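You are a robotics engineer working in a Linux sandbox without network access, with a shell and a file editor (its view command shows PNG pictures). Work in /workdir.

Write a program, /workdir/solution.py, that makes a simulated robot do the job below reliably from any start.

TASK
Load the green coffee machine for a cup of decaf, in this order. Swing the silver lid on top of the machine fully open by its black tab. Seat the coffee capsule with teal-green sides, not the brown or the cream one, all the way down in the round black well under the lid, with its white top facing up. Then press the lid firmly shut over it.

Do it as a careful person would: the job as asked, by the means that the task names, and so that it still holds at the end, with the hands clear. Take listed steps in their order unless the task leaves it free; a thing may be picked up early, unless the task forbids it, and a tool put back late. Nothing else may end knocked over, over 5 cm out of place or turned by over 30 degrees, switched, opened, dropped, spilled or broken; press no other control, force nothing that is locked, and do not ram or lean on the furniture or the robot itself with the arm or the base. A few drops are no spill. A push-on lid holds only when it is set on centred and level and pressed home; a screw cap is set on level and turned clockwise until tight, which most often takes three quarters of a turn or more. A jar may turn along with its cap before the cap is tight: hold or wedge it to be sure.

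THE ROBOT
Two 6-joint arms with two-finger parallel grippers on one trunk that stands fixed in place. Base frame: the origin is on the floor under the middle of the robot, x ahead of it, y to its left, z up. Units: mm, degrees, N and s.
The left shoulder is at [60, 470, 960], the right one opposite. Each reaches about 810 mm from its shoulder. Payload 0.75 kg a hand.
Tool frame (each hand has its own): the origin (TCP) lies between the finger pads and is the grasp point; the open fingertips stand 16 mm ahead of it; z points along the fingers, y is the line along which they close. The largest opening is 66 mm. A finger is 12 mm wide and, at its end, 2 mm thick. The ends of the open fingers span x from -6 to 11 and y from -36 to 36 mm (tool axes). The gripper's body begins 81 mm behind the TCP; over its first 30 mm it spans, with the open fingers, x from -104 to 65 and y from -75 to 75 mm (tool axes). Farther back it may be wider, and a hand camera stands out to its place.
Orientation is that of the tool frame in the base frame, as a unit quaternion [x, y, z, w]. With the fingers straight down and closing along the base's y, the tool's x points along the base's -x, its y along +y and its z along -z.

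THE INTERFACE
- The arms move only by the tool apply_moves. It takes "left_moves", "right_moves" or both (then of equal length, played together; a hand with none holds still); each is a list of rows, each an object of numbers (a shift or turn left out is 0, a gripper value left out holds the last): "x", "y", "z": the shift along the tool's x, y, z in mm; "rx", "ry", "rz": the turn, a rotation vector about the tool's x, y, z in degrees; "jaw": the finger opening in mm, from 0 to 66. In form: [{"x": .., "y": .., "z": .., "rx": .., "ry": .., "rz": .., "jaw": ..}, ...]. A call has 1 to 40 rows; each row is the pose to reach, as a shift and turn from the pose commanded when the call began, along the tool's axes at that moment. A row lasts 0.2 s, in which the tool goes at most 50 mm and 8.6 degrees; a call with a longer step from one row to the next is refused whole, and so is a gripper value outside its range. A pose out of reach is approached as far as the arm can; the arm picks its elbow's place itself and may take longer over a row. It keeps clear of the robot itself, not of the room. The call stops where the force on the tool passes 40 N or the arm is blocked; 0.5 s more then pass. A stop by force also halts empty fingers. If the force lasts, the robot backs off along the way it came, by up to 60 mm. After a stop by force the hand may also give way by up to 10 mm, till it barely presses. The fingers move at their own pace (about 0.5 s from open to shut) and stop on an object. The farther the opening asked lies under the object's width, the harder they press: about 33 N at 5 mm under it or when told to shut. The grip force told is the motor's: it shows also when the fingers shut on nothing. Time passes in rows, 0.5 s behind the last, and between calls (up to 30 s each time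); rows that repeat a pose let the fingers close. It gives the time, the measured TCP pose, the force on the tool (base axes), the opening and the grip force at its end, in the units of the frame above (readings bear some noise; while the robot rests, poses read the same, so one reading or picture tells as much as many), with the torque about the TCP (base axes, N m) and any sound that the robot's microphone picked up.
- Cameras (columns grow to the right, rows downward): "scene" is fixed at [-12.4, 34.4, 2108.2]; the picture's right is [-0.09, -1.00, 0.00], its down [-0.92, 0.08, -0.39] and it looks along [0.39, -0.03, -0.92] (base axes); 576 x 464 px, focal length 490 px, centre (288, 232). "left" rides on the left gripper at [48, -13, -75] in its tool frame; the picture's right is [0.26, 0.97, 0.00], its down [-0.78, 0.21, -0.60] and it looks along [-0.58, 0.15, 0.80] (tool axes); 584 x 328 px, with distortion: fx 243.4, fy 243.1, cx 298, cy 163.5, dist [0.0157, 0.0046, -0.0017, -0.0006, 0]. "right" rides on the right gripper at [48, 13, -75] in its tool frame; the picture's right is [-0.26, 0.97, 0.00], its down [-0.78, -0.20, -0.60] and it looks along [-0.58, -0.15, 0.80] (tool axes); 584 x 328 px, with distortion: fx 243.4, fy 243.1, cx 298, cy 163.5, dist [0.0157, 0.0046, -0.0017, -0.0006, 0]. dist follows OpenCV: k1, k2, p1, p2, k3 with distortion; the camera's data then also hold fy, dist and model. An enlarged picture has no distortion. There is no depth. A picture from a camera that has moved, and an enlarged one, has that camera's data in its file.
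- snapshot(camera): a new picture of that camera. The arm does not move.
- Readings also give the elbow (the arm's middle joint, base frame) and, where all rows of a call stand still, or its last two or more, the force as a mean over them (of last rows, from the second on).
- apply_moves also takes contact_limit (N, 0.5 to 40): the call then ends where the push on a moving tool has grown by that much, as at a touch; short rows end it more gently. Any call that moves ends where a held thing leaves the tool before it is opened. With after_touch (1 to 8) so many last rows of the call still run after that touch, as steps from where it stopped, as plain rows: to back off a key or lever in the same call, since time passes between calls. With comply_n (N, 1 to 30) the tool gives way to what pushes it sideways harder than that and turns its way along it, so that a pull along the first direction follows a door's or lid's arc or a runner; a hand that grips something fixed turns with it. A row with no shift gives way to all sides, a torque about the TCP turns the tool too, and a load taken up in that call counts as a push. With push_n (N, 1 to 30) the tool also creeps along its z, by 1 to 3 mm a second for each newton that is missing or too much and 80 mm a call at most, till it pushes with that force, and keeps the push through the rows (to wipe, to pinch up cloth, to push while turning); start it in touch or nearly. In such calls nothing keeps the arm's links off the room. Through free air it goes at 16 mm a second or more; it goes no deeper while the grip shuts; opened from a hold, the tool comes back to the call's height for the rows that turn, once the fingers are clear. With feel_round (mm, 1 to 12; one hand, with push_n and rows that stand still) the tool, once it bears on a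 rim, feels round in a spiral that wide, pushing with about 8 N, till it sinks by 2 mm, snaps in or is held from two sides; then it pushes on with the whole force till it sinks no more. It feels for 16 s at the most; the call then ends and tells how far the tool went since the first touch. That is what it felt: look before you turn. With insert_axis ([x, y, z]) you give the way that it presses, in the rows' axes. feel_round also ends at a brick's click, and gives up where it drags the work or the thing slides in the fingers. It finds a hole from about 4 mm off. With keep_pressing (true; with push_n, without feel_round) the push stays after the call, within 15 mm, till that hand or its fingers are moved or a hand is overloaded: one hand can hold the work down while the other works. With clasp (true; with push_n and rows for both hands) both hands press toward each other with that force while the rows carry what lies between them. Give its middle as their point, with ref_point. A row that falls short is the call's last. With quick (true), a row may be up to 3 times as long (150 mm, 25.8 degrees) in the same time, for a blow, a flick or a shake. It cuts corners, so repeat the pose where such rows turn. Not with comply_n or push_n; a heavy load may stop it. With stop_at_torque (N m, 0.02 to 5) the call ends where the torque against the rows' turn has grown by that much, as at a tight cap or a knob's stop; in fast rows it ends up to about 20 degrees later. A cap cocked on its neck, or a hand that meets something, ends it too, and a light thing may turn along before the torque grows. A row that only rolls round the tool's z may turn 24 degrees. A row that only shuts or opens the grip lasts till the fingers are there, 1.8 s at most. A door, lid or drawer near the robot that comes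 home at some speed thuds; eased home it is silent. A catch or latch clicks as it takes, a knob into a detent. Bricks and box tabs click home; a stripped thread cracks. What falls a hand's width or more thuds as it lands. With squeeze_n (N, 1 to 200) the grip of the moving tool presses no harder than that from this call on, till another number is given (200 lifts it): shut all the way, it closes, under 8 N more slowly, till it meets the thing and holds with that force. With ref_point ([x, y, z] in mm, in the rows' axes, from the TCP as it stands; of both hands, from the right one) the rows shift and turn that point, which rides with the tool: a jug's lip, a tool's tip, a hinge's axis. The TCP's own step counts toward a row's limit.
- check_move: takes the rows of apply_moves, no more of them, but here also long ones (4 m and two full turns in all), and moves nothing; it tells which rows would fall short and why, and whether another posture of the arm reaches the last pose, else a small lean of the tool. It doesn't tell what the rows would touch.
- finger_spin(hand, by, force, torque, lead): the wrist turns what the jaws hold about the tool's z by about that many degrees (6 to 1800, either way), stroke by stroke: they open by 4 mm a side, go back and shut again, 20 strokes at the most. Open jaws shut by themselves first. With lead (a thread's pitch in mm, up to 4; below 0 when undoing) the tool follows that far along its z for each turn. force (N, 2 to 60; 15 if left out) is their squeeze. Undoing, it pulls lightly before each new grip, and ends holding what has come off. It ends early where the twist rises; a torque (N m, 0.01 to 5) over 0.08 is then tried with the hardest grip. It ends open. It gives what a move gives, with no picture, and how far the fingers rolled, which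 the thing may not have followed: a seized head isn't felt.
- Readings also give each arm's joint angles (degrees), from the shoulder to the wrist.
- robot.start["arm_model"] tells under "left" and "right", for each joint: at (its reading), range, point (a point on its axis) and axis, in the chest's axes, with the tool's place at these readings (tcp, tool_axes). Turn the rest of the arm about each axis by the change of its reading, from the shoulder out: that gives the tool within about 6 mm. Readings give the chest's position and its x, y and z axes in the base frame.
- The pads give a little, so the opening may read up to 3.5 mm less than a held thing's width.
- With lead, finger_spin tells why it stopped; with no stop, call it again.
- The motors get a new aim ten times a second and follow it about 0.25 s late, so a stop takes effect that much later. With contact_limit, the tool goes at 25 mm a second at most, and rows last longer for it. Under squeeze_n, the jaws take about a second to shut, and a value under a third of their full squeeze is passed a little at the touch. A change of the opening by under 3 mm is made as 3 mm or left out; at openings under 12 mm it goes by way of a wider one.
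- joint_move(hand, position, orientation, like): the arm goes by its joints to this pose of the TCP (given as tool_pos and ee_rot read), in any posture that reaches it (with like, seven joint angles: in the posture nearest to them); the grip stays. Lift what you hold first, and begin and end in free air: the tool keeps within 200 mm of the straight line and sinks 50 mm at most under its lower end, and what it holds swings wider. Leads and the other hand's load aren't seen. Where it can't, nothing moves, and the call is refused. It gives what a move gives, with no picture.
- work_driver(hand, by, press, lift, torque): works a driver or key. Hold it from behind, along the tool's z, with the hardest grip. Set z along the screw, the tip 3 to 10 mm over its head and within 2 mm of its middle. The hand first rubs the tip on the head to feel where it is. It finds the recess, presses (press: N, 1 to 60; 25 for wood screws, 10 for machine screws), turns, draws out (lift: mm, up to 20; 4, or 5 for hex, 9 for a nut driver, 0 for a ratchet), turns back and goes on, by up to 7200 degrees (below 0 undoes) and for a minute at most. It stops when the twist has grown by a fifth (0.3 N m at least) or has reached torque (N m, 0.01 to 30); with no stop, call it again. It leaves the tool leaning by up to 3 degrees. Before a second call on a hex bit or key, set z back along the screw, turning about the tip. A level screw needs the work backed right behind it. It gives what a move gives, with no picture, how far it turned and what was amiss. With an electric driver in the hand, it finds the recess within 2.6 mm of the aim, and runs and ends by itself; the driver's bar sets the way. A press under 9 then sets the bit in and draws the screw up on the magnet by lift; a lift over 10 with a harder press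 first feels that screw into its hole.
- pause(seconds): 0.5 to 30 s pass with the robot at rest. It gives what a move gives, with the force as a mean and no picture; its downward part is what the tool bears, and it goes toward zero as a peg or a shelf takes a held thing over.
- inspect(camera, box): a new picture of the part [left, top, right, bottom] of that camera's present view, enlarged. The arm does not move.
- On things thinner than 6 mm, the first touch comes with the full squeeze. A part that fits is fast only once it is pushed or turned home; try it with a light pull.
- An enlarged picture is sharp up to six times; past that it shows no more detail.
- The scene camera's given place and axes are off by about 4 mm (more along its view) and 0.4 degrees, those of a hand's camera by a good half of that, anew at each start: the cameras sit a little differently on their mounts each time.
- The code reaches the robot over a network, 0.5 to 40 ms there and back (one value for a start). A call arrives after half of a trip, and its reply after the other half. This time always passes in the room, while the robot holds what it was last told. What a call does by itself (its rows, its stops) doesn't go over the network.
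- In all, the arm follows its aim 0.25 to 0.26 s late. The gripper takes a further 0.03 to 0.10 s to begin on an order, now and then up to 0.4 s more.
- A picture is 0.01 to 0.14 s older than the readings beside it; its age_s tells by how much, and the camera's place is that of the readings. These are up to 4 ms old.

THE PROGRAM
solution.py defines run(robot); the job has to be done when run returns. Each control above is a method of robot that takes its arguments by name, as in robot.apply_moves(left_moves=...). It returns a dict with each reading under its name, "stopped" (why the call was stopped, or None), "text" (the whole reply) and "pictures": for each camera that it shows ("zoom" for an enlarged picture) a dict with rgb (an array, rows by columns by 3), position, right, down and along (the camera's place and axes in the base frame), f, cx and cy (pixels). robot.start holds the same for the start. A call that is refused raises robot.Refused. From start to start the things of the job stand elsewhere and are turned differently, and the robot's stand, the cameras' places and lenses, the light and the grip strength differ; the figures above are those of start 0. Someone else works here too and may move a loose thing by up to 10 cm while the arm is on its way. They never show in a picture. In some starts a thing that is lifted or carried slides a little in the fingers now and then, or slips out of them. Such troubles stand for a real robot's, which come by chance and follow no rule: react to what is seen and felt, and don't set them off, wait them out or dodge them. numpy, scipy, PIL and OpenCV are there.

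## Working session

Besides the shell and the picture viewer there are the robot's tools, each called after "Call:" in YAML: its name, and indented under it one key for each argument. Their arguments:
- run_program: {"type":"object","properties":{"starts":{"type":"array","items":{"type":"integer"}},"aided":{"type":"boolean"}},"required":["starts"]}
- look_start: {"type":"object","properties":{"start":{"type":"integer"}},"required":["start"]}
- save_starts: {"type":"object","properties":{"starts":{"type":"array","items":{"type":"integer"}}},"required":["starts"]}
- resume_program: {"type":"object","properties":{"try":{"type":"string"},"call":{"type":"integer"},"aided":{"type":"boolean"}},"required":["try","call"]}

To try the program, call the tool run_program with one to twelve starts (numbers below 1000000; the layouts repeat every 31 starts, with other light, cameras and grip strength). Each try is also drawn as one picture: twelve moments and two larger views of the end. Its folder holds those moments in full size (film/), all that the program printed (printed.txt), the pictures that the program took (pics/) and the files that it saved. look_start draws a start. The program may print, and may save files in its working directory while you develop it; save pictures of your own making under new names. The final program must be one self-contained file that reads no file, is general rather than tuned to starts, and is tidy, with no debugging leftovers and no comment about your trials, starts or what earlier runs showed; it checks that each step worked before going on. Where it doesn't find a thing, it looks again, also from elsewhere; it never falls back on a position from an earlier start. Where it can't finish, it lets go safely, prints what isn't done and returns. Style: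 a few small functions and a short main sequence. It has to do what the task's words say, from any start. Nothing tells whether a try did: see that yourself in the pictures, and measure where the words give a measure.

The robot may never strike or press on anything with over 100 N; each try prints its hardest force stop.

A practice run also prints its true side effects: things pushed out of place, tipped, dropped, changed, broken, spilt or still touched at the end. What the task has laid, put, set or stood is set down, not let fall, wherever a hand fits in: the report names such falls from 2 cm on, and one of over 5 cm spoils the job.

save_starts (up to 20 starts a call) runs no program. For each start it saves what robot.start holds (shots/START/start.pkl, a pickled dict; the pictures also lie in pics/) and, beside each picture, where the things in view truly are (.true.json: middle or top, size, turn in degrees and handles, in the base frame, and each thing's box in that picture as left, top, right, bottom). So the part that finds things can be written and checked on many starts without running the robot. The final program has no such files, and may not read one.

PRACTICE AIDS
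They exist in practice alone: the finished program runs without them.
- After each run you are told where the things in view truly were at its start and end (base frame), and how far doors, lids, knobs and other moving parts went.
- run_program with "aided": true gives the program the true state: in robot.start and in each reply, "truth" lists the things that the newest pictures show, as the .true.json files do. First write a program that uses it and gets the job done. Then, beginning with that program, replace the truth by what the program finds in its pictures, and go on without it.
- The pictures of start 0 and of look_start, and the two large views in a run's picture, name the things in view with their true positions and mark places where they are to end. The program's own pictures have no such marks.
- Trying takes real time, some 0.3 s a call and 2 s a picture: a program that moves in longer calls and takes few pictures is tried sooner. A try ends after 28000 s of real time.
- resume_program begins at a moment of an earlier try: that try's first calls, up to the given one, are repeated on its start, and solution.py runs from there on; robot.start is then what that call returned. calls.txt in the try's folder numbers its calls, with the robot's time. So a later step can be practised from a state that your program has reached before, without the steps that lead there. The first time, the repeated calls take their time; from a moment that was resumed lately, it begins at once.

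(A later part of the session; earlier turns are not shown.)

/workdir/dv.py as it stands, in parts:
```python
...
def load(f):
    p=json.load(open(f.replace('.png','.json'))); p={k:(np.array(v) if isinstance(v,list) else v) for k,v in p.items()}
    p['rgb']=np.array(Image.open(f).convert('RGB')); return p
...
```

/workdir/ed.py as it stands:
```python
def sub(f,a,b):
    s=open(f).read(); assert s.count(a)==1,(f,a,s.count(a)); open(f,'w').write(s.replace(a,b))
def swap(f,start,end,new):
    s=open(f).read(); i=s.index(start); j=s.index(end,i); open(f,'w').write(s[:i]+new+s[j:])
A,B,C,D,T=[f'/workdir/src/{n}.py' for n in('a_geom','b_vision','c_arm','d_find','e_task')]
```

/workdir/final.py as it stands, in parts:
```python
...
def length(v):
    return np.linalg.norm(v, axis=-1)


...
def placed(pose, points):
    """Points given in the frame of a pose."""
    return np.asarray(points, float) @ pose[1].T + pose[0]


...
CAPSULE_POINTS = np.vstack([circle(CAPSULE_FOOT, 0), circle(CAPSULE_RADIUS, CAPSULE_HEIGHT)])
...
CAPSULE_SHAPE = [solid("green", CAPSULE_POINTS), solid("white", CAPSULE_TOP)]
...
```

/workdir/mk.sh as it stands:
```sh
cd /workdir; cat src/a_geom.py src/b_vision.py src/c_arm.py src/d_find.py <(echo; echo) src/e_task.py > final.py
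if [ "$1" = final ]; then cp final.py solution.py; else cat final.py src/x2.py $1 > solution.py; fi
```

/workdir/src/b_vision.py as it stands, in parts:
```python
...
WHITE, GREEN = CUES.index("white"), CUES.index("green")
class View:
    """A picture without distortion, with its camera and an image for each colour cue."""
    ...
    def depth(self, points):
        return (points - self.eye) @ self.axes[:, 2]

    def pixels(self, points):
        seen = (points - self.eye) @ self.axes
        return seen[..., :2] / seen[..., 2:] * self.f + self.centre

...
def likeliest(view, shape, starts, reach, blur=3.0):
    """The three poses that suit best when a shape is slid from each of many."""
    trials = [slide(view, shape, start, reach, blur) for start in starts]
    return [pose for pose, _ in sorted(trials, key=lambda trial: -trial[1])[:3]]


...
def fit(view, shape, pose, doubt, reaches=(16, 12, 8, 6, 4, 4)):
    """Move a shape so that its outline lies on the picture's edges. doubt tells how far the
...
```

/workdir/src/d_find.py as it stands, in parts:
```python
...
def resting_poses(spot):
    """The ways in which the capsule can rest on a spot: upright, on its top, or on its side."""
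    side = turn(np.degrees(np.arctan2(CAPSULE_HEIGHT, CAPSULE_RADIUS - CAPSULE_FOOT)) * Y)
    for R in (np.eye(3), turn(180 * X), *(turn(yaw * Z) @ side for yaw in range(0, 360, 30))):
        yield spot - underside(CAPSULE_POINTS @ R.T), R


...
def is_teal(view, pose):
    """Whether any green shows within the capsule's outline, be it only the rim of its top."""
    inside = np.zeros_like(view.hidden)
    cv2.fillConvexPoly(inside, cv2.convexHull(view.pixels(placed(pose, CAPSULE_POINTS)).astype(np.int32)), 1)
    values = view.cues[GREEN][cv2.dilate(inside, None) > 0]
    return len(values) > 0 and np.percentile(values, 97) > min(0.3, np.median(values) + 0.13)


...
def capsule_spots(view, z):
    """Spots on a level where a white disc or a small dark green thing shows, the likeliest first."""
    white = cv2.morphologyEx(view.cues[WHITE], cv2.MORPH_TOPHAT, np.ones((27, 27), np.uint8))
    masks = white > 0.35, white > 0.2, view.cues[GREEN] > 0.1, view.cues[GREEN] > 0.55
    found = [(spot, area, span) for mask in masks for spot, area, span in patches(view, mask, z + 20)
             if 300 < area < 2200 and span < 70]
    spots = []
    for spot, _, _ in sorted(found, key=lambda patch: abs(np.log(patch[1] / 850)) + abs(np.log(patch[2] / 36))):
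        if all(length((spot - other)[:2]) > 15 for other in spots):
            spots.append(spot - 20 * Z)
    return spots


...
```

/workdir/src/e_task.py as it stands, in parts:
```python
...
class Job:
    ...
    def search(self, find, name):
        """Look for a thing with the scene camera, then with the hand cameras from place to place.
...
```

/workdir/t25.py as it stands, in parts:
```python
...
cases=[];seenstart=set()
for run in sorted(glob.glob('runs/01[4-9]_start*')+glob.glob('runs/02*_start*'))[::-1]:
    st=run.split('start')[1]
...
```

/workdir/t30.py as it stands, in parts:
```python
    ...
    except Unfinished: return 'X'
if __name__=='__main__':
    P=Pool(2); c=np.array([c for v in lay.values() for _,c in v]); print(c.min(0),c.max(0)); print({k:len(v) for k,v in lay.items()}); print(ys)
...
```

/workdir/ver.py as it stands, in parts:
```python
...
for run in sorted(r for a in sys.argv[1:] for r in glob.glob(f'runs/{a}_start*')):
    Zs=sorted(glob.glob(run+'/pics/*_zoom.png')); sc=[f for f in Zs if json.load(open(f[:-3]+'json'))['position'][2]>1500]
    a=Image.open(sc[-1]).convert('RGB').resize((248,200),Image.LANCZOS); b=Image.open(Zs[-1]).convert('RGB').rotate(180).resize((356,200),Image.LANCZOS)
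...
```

View /workdir/v/a.png

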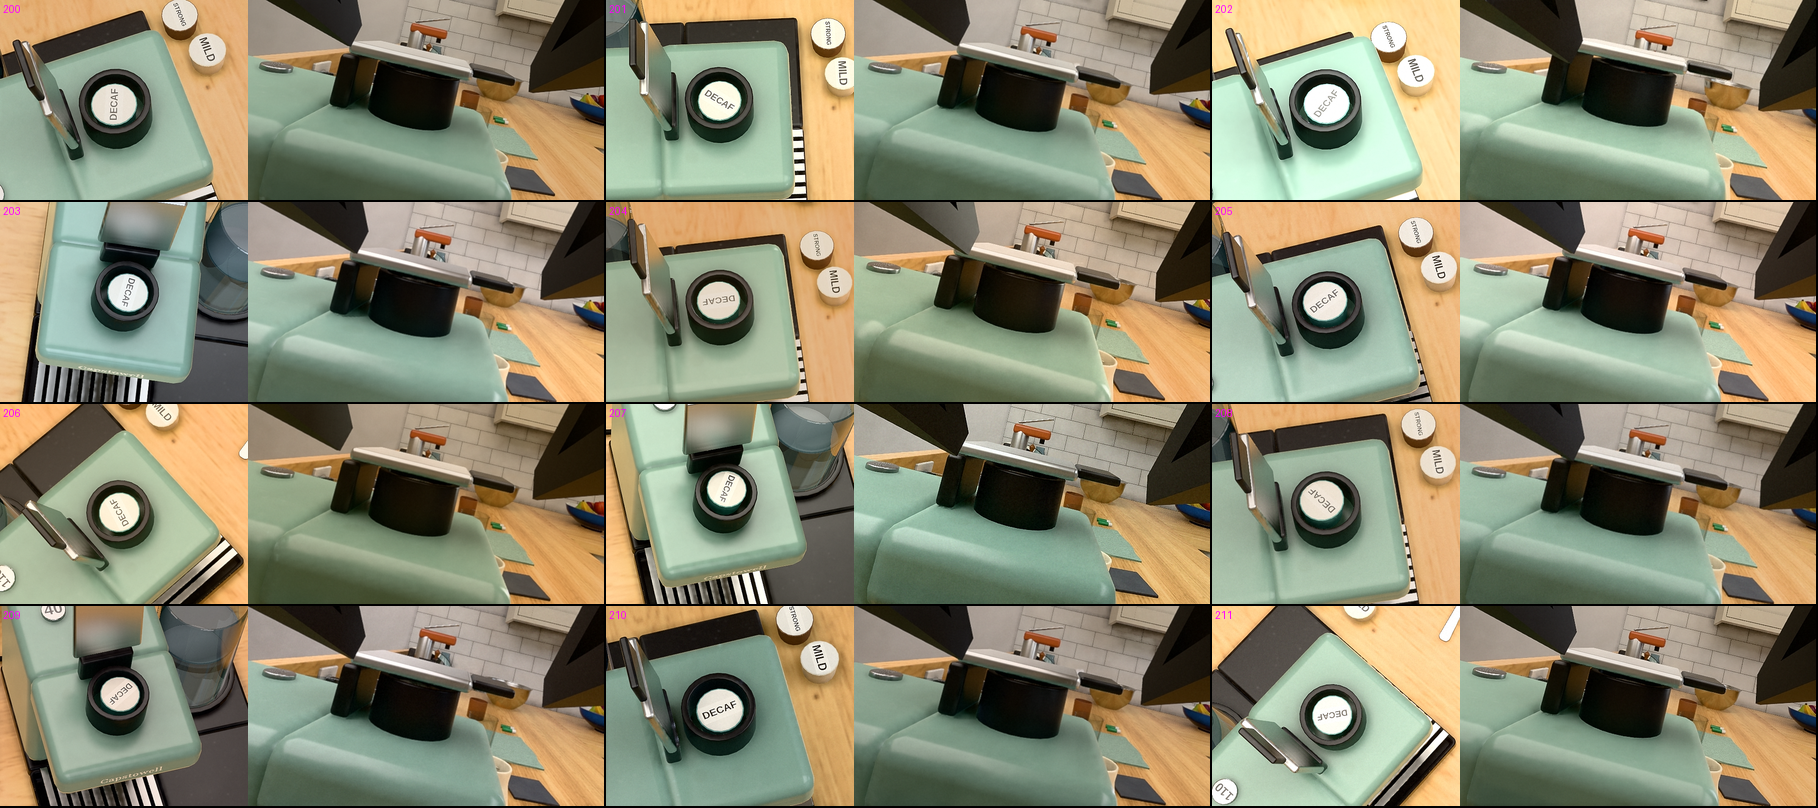

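View /workdir/v/b.png

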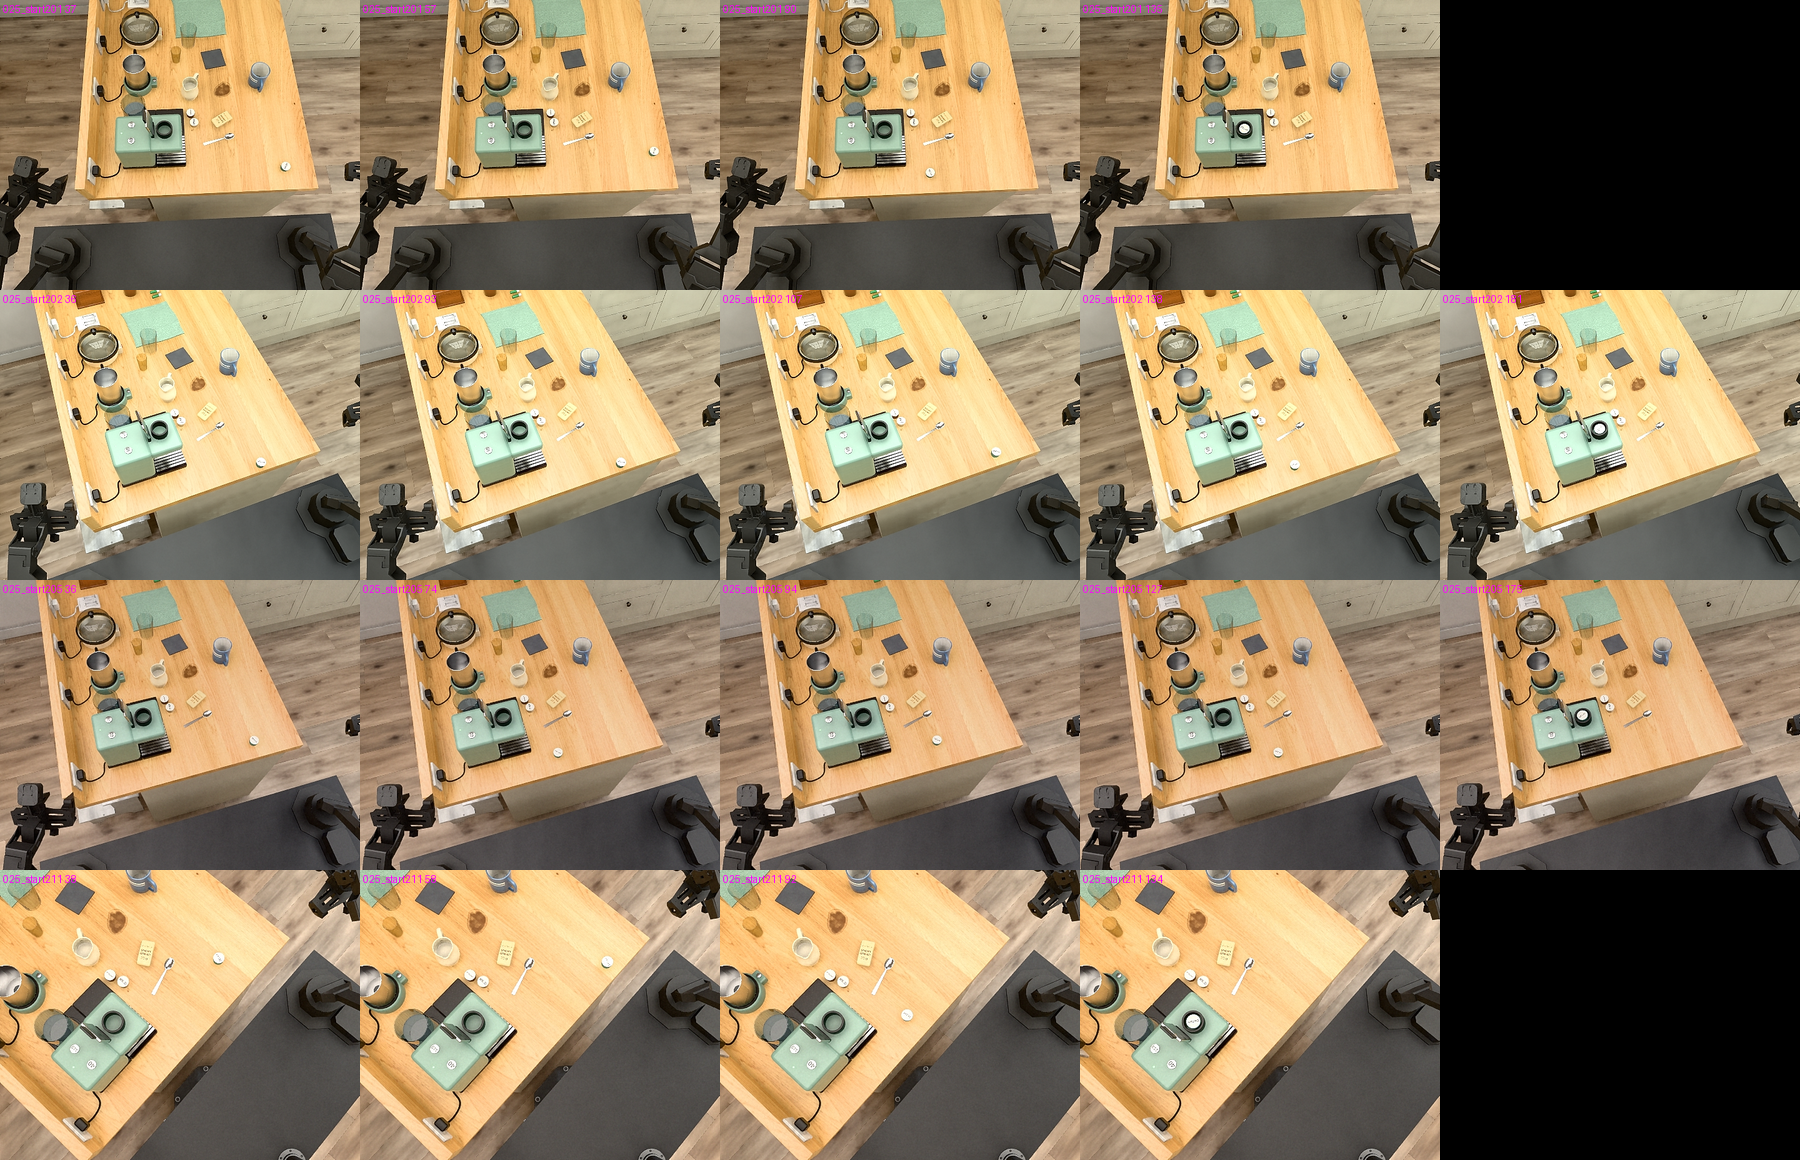

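```bash
cd /workdir && cat > t31.py <<'E'
from dv import *
ims=[]
for f,C in ((sorted(glob.glob('runs/025_start202/pics/*_scene.png'))[5],(287,-282,948)),('shots/528/pics/000_scene.png',(336,-245,948))):
    v=View(load(f)); C=np.array(C,float); S=np.array(capsule_spots(v,936)); d=length((S-C)[:,:2]); print(f,len(S),d.argmin(),d.min().round())
    u,w=v.pixels(C).astype(int); white=cv2.morphologyEx(v.cues[WHITE],cv2.MORPH_TOPHAT,np.ones((27,27),np.uint8))
    T=[v.rgb]+[np.dstack([m*255]*3).astype(np.uint8) for m in (white>.35,white>.2,v.cues[GREEN]>.1,np.clip(white,0,1))]
    ims.append(np.hstack([cv2.resize(t[w-35:w+35,u-35:u+35],None,fx=5,fy=5,interpolation=cv2.INTER_NEAREST) for t in T]))
    print(white[w-2:w+3,u-12:u+13:2].round(2).tolist()[0])
Image.fromarray(np.vstack(ims)).save('v/a.png')
E
python3 t31.py
```

```text
runs/025_start202/pics/040_scene.png 64 47 223.0
[0.0, 0.009999999776482582, 0.0, 0.5400000214576721, 0.8600000143051147, 0.8700000047683716, 0.7900000214576721, 0.8299999833106995, 0.6899999976158142, 0.6600000262260437, 0.5, 0.07999999821186066, 0.019999999552965164]
shots/528/pics/000_scene.png 56 39 2.0
[0.0, 0.10999999940395355, 0.6499999761581421, 0.9300000071525574, 0.9399999976158142, 0.9300000071525574, 0.6899999976158142, 0.8600000143051147, 0.9399999976158142, 0.8899999856948853, 0.5, 0.05000000074505806, 0.009999999776482582]
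```

View /workdir/v/a.png

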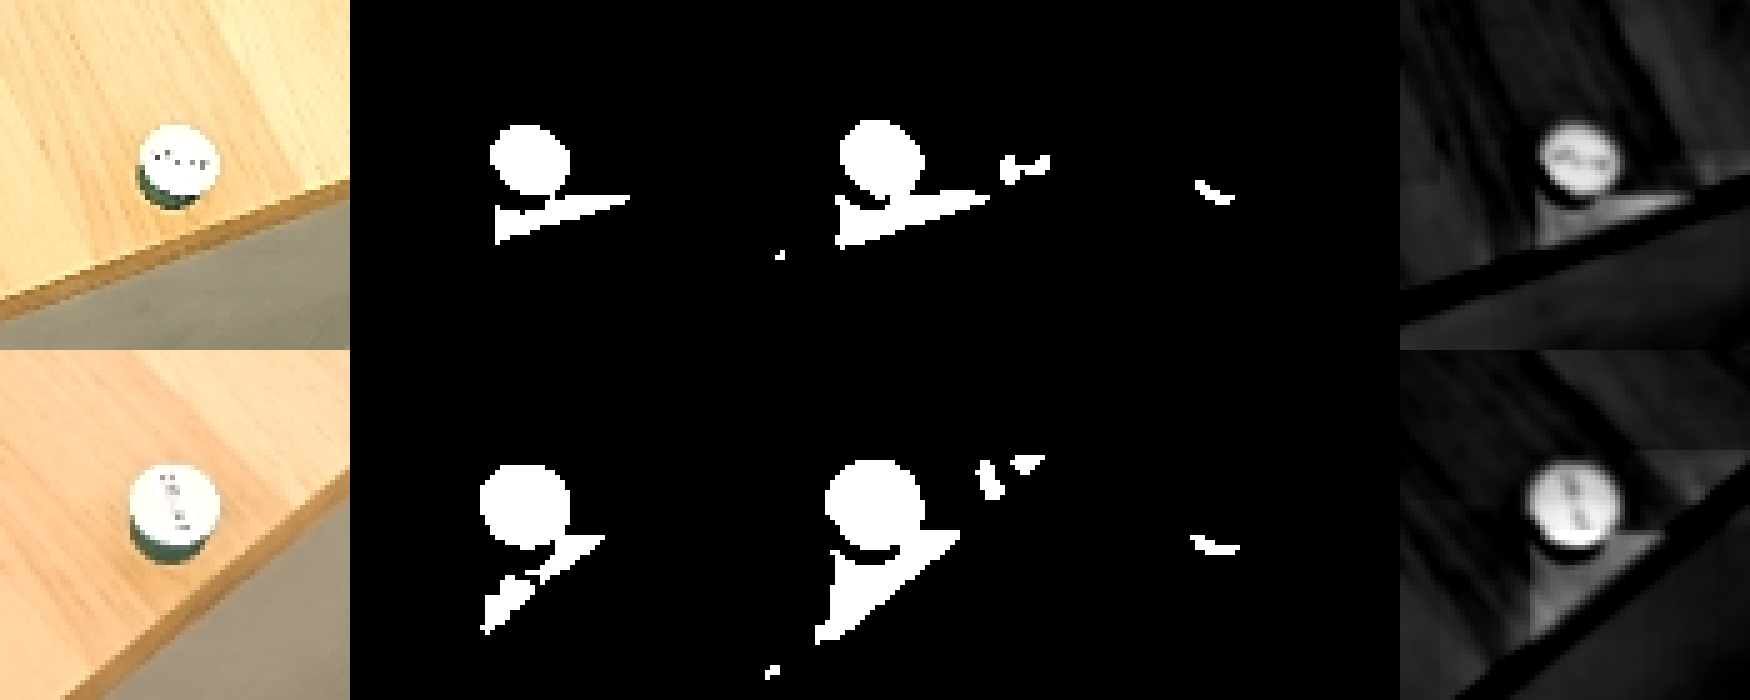

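```bash
cd /workdir && python3 - <<'E'
from ed import *
sub(D,"masks = white > 0.35, white > 0.2,","masks = white > 0.6, white > 0.35, white > 0.2,")
E
cat > t32.py <<'E'
from dv import *
import os,re
cases=[]
for s in sorted(map(int,os.listdir('shots'))):
    T={x['name']:x for x in json.load(open(f'shots/{s}/pics/000_scene.true.json'))['things']}
    cases.append((f'shots/{s}/pics/000_scene.png',np.array(T['decaf coffee capsule']['centre'])))
cases.append(('runs/025_start202/pics/040_scene.png',np.array([287.,-282,948])))
for run in sorted(glob.glob('runs/02[01]_start10?')):
    m=re.search(r'cap \[(-?\d+), (-?\d+), (\d+)\]',open(run+'/log.txt').read()); cases.append((run+'/pics/000_scene.png',np.array(m.groups(),float)))
R=[]
for f,C in cases:
    v=View(load(f)); S=np.array(capsule_spots(v,936)); S=S[np.minimum(length(S-[60,470,960]),length(S-[60,-470,960]))<800]; d=length((S-C)[:,:2]); R.append(d.argmin())
    if d.argmin()>2 or d.min()>25: print(f,len(S),d.argmin(),d.min().round())
print(len(R),np.bincount(R))
E
python3 t32.py
```

```text
shots/28/pics/000_scene.png 44 3 9.0
runs/025_start202/pics/040_scene.png 54 4 6.0
runs/020_start108/pics/000_scene.png 65 3 14.0
runs/021_start108/pics/000_scene.png 65 3 14.0
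85 [19 41 21  3  1]
```

```bash
cd /workdir && cat > t33.py <<'E'
from dv import *
from multiprocessing import Pool
cv2.setNumThreads(1)
def teal(view,pose):
    inside=np.zeros_like(view.hidden); cv2.fillConvexPoly(inside,cv2.convexHull(view.pixels(placed(pose,CAPSULE_POINTS)).astype(np.int32)),1)
    v=view.cues[GREEN][cv2.dilate(inside,None)>0]; return np.percentile(v,97),np.median(v)
def one(run):
    out=[]; Zs=[f for f in sorted(glob.glob(run+'/pics/*_zoom.png')) if json.load(open(f[:-3]+'json'))['position'][2]>1500]
    Ss=sorted(glob.glob(run+'/pics/*_scene.png'))
    if len(Zs)<5 or len(Ss)<5: return out
    S=[s for s in capsule_spots(View(load(Ss[4])),936)[:6]]
    for spot in S:
        best=None
        for f in Zs[2:9]:
            v=View(load(f)); px=v.pixels(placed((spot,np.eye(3)),CAPSULE_POINTS))
            if (px>5).all() and (px<v.size-5).all() and (not best or v.f[0]>best[1].f[0]): best=f,v
        if not best: continue
        f,v=best; reach=int(20*v.f[0]/v.depth(spot))
        fits=[fit(v,CAPSULE_SHAPE,p,(10,10,10,1,1,15),(8,6,4,4)) for p in likeliest(v,CAPSULE_SHAPE,resting_poses(spot),reach)]
        p,sh=max(fits,key=lambda t:(t[1]>.8 and is_teal(v,t[0]),t[1])); out.append((f,spot,sh,*teal(v,p),sh>.8 and is_teal(v,p),v.pixels(spot+12*Z),v.f[0]/v.depth(spot)))
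    return out
if __name__=='__main__':
    runs={r.split('start')[1]:r for r in sorted(glob.glob('runs/01[4-9]_start*')+glob.glob('runs/02*_start*'))}
    R=sum(Pool(2).map(one,list(runs.values()),1),[]); pickle.dump(R,open('v/t33.pkl','wb'))
    pos=[r for r in R if r[5]]; neg=[r for r in R if not r[5]]; print(len(runs),len(pos),len(neg))
    risky=sorted([r for r in neg if r[3]>min(.3,r[4]+.13)],key=lambda r:-r[2])[:12]+sorted([r for r in neg if r[2]>.8],key=lambda r:min(.3,r[4]+.13)-r[3])[:6]
    T=[]
    for f,spot,sh,g,m,ok,px,k in sorted(pos,key=lambda r:r[3])[:18]+risky+sorted(pos,key=lambda r:-r[1][0])[:9]:
        im=np.pad(np.array(Image.open(f).convert('RGB')),((200,200),(200,200),(0,0))); u,w=(px+200).astype(int); h=int(35*k)
        t=cv2.resize(im[w-h:w+h,u-h:u+h],(190,190)); cv2.putText(t,f"{f.split('start')[1].split('/')[0]} {'OK' if ok else 'no'} {sh:.2f} {g:.2f}/{m:.2f}",(1,12),0,.42,(255,0,255),1); T.append(t)
    while len(T)%9: T.append(T[0]*0)
    Image.fromarray(np.vstack([np.hstack(T[i:i+9]) for i in range(0,len(T),9)])).save('v/a.png')
E
OMP_NUM_THREADS=1 OPENBLAS_NUM_THREADS=1 timeout 570 python3 t33.py
```

```text
52 47 137
```

View /workdir/v/a.png

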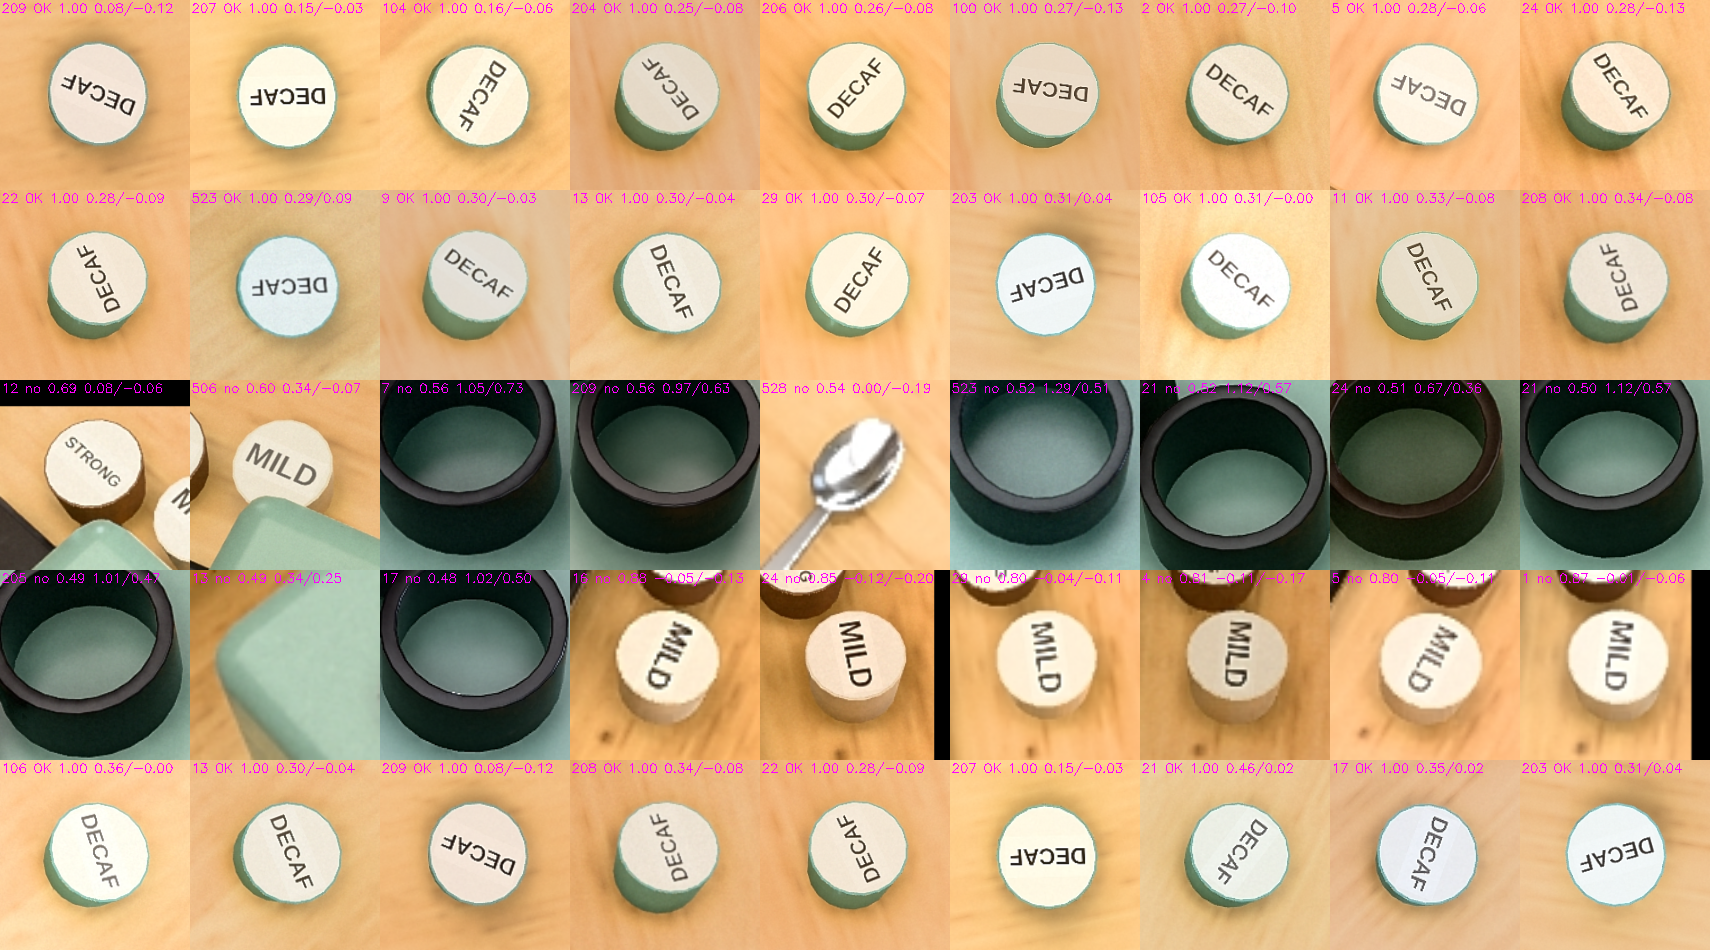

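```bash
cd /workdir && bash mk.sh final && diff v/final_a.py solution.py; awk 'length>120' solution.py | wc -l; cp solution.py v/final_b.py
```

```text
549c549
<     masks = white > 0.35, white > 0.2, view.cues[GREEN] > 0.1, view.cues[GREEN] > 0.55
---
>     masks = white > 0.6, white > 0.35, white > 0.2, view.cues[GREEN] > 0.1, view.cues[GREEN] > 0.55
0
```

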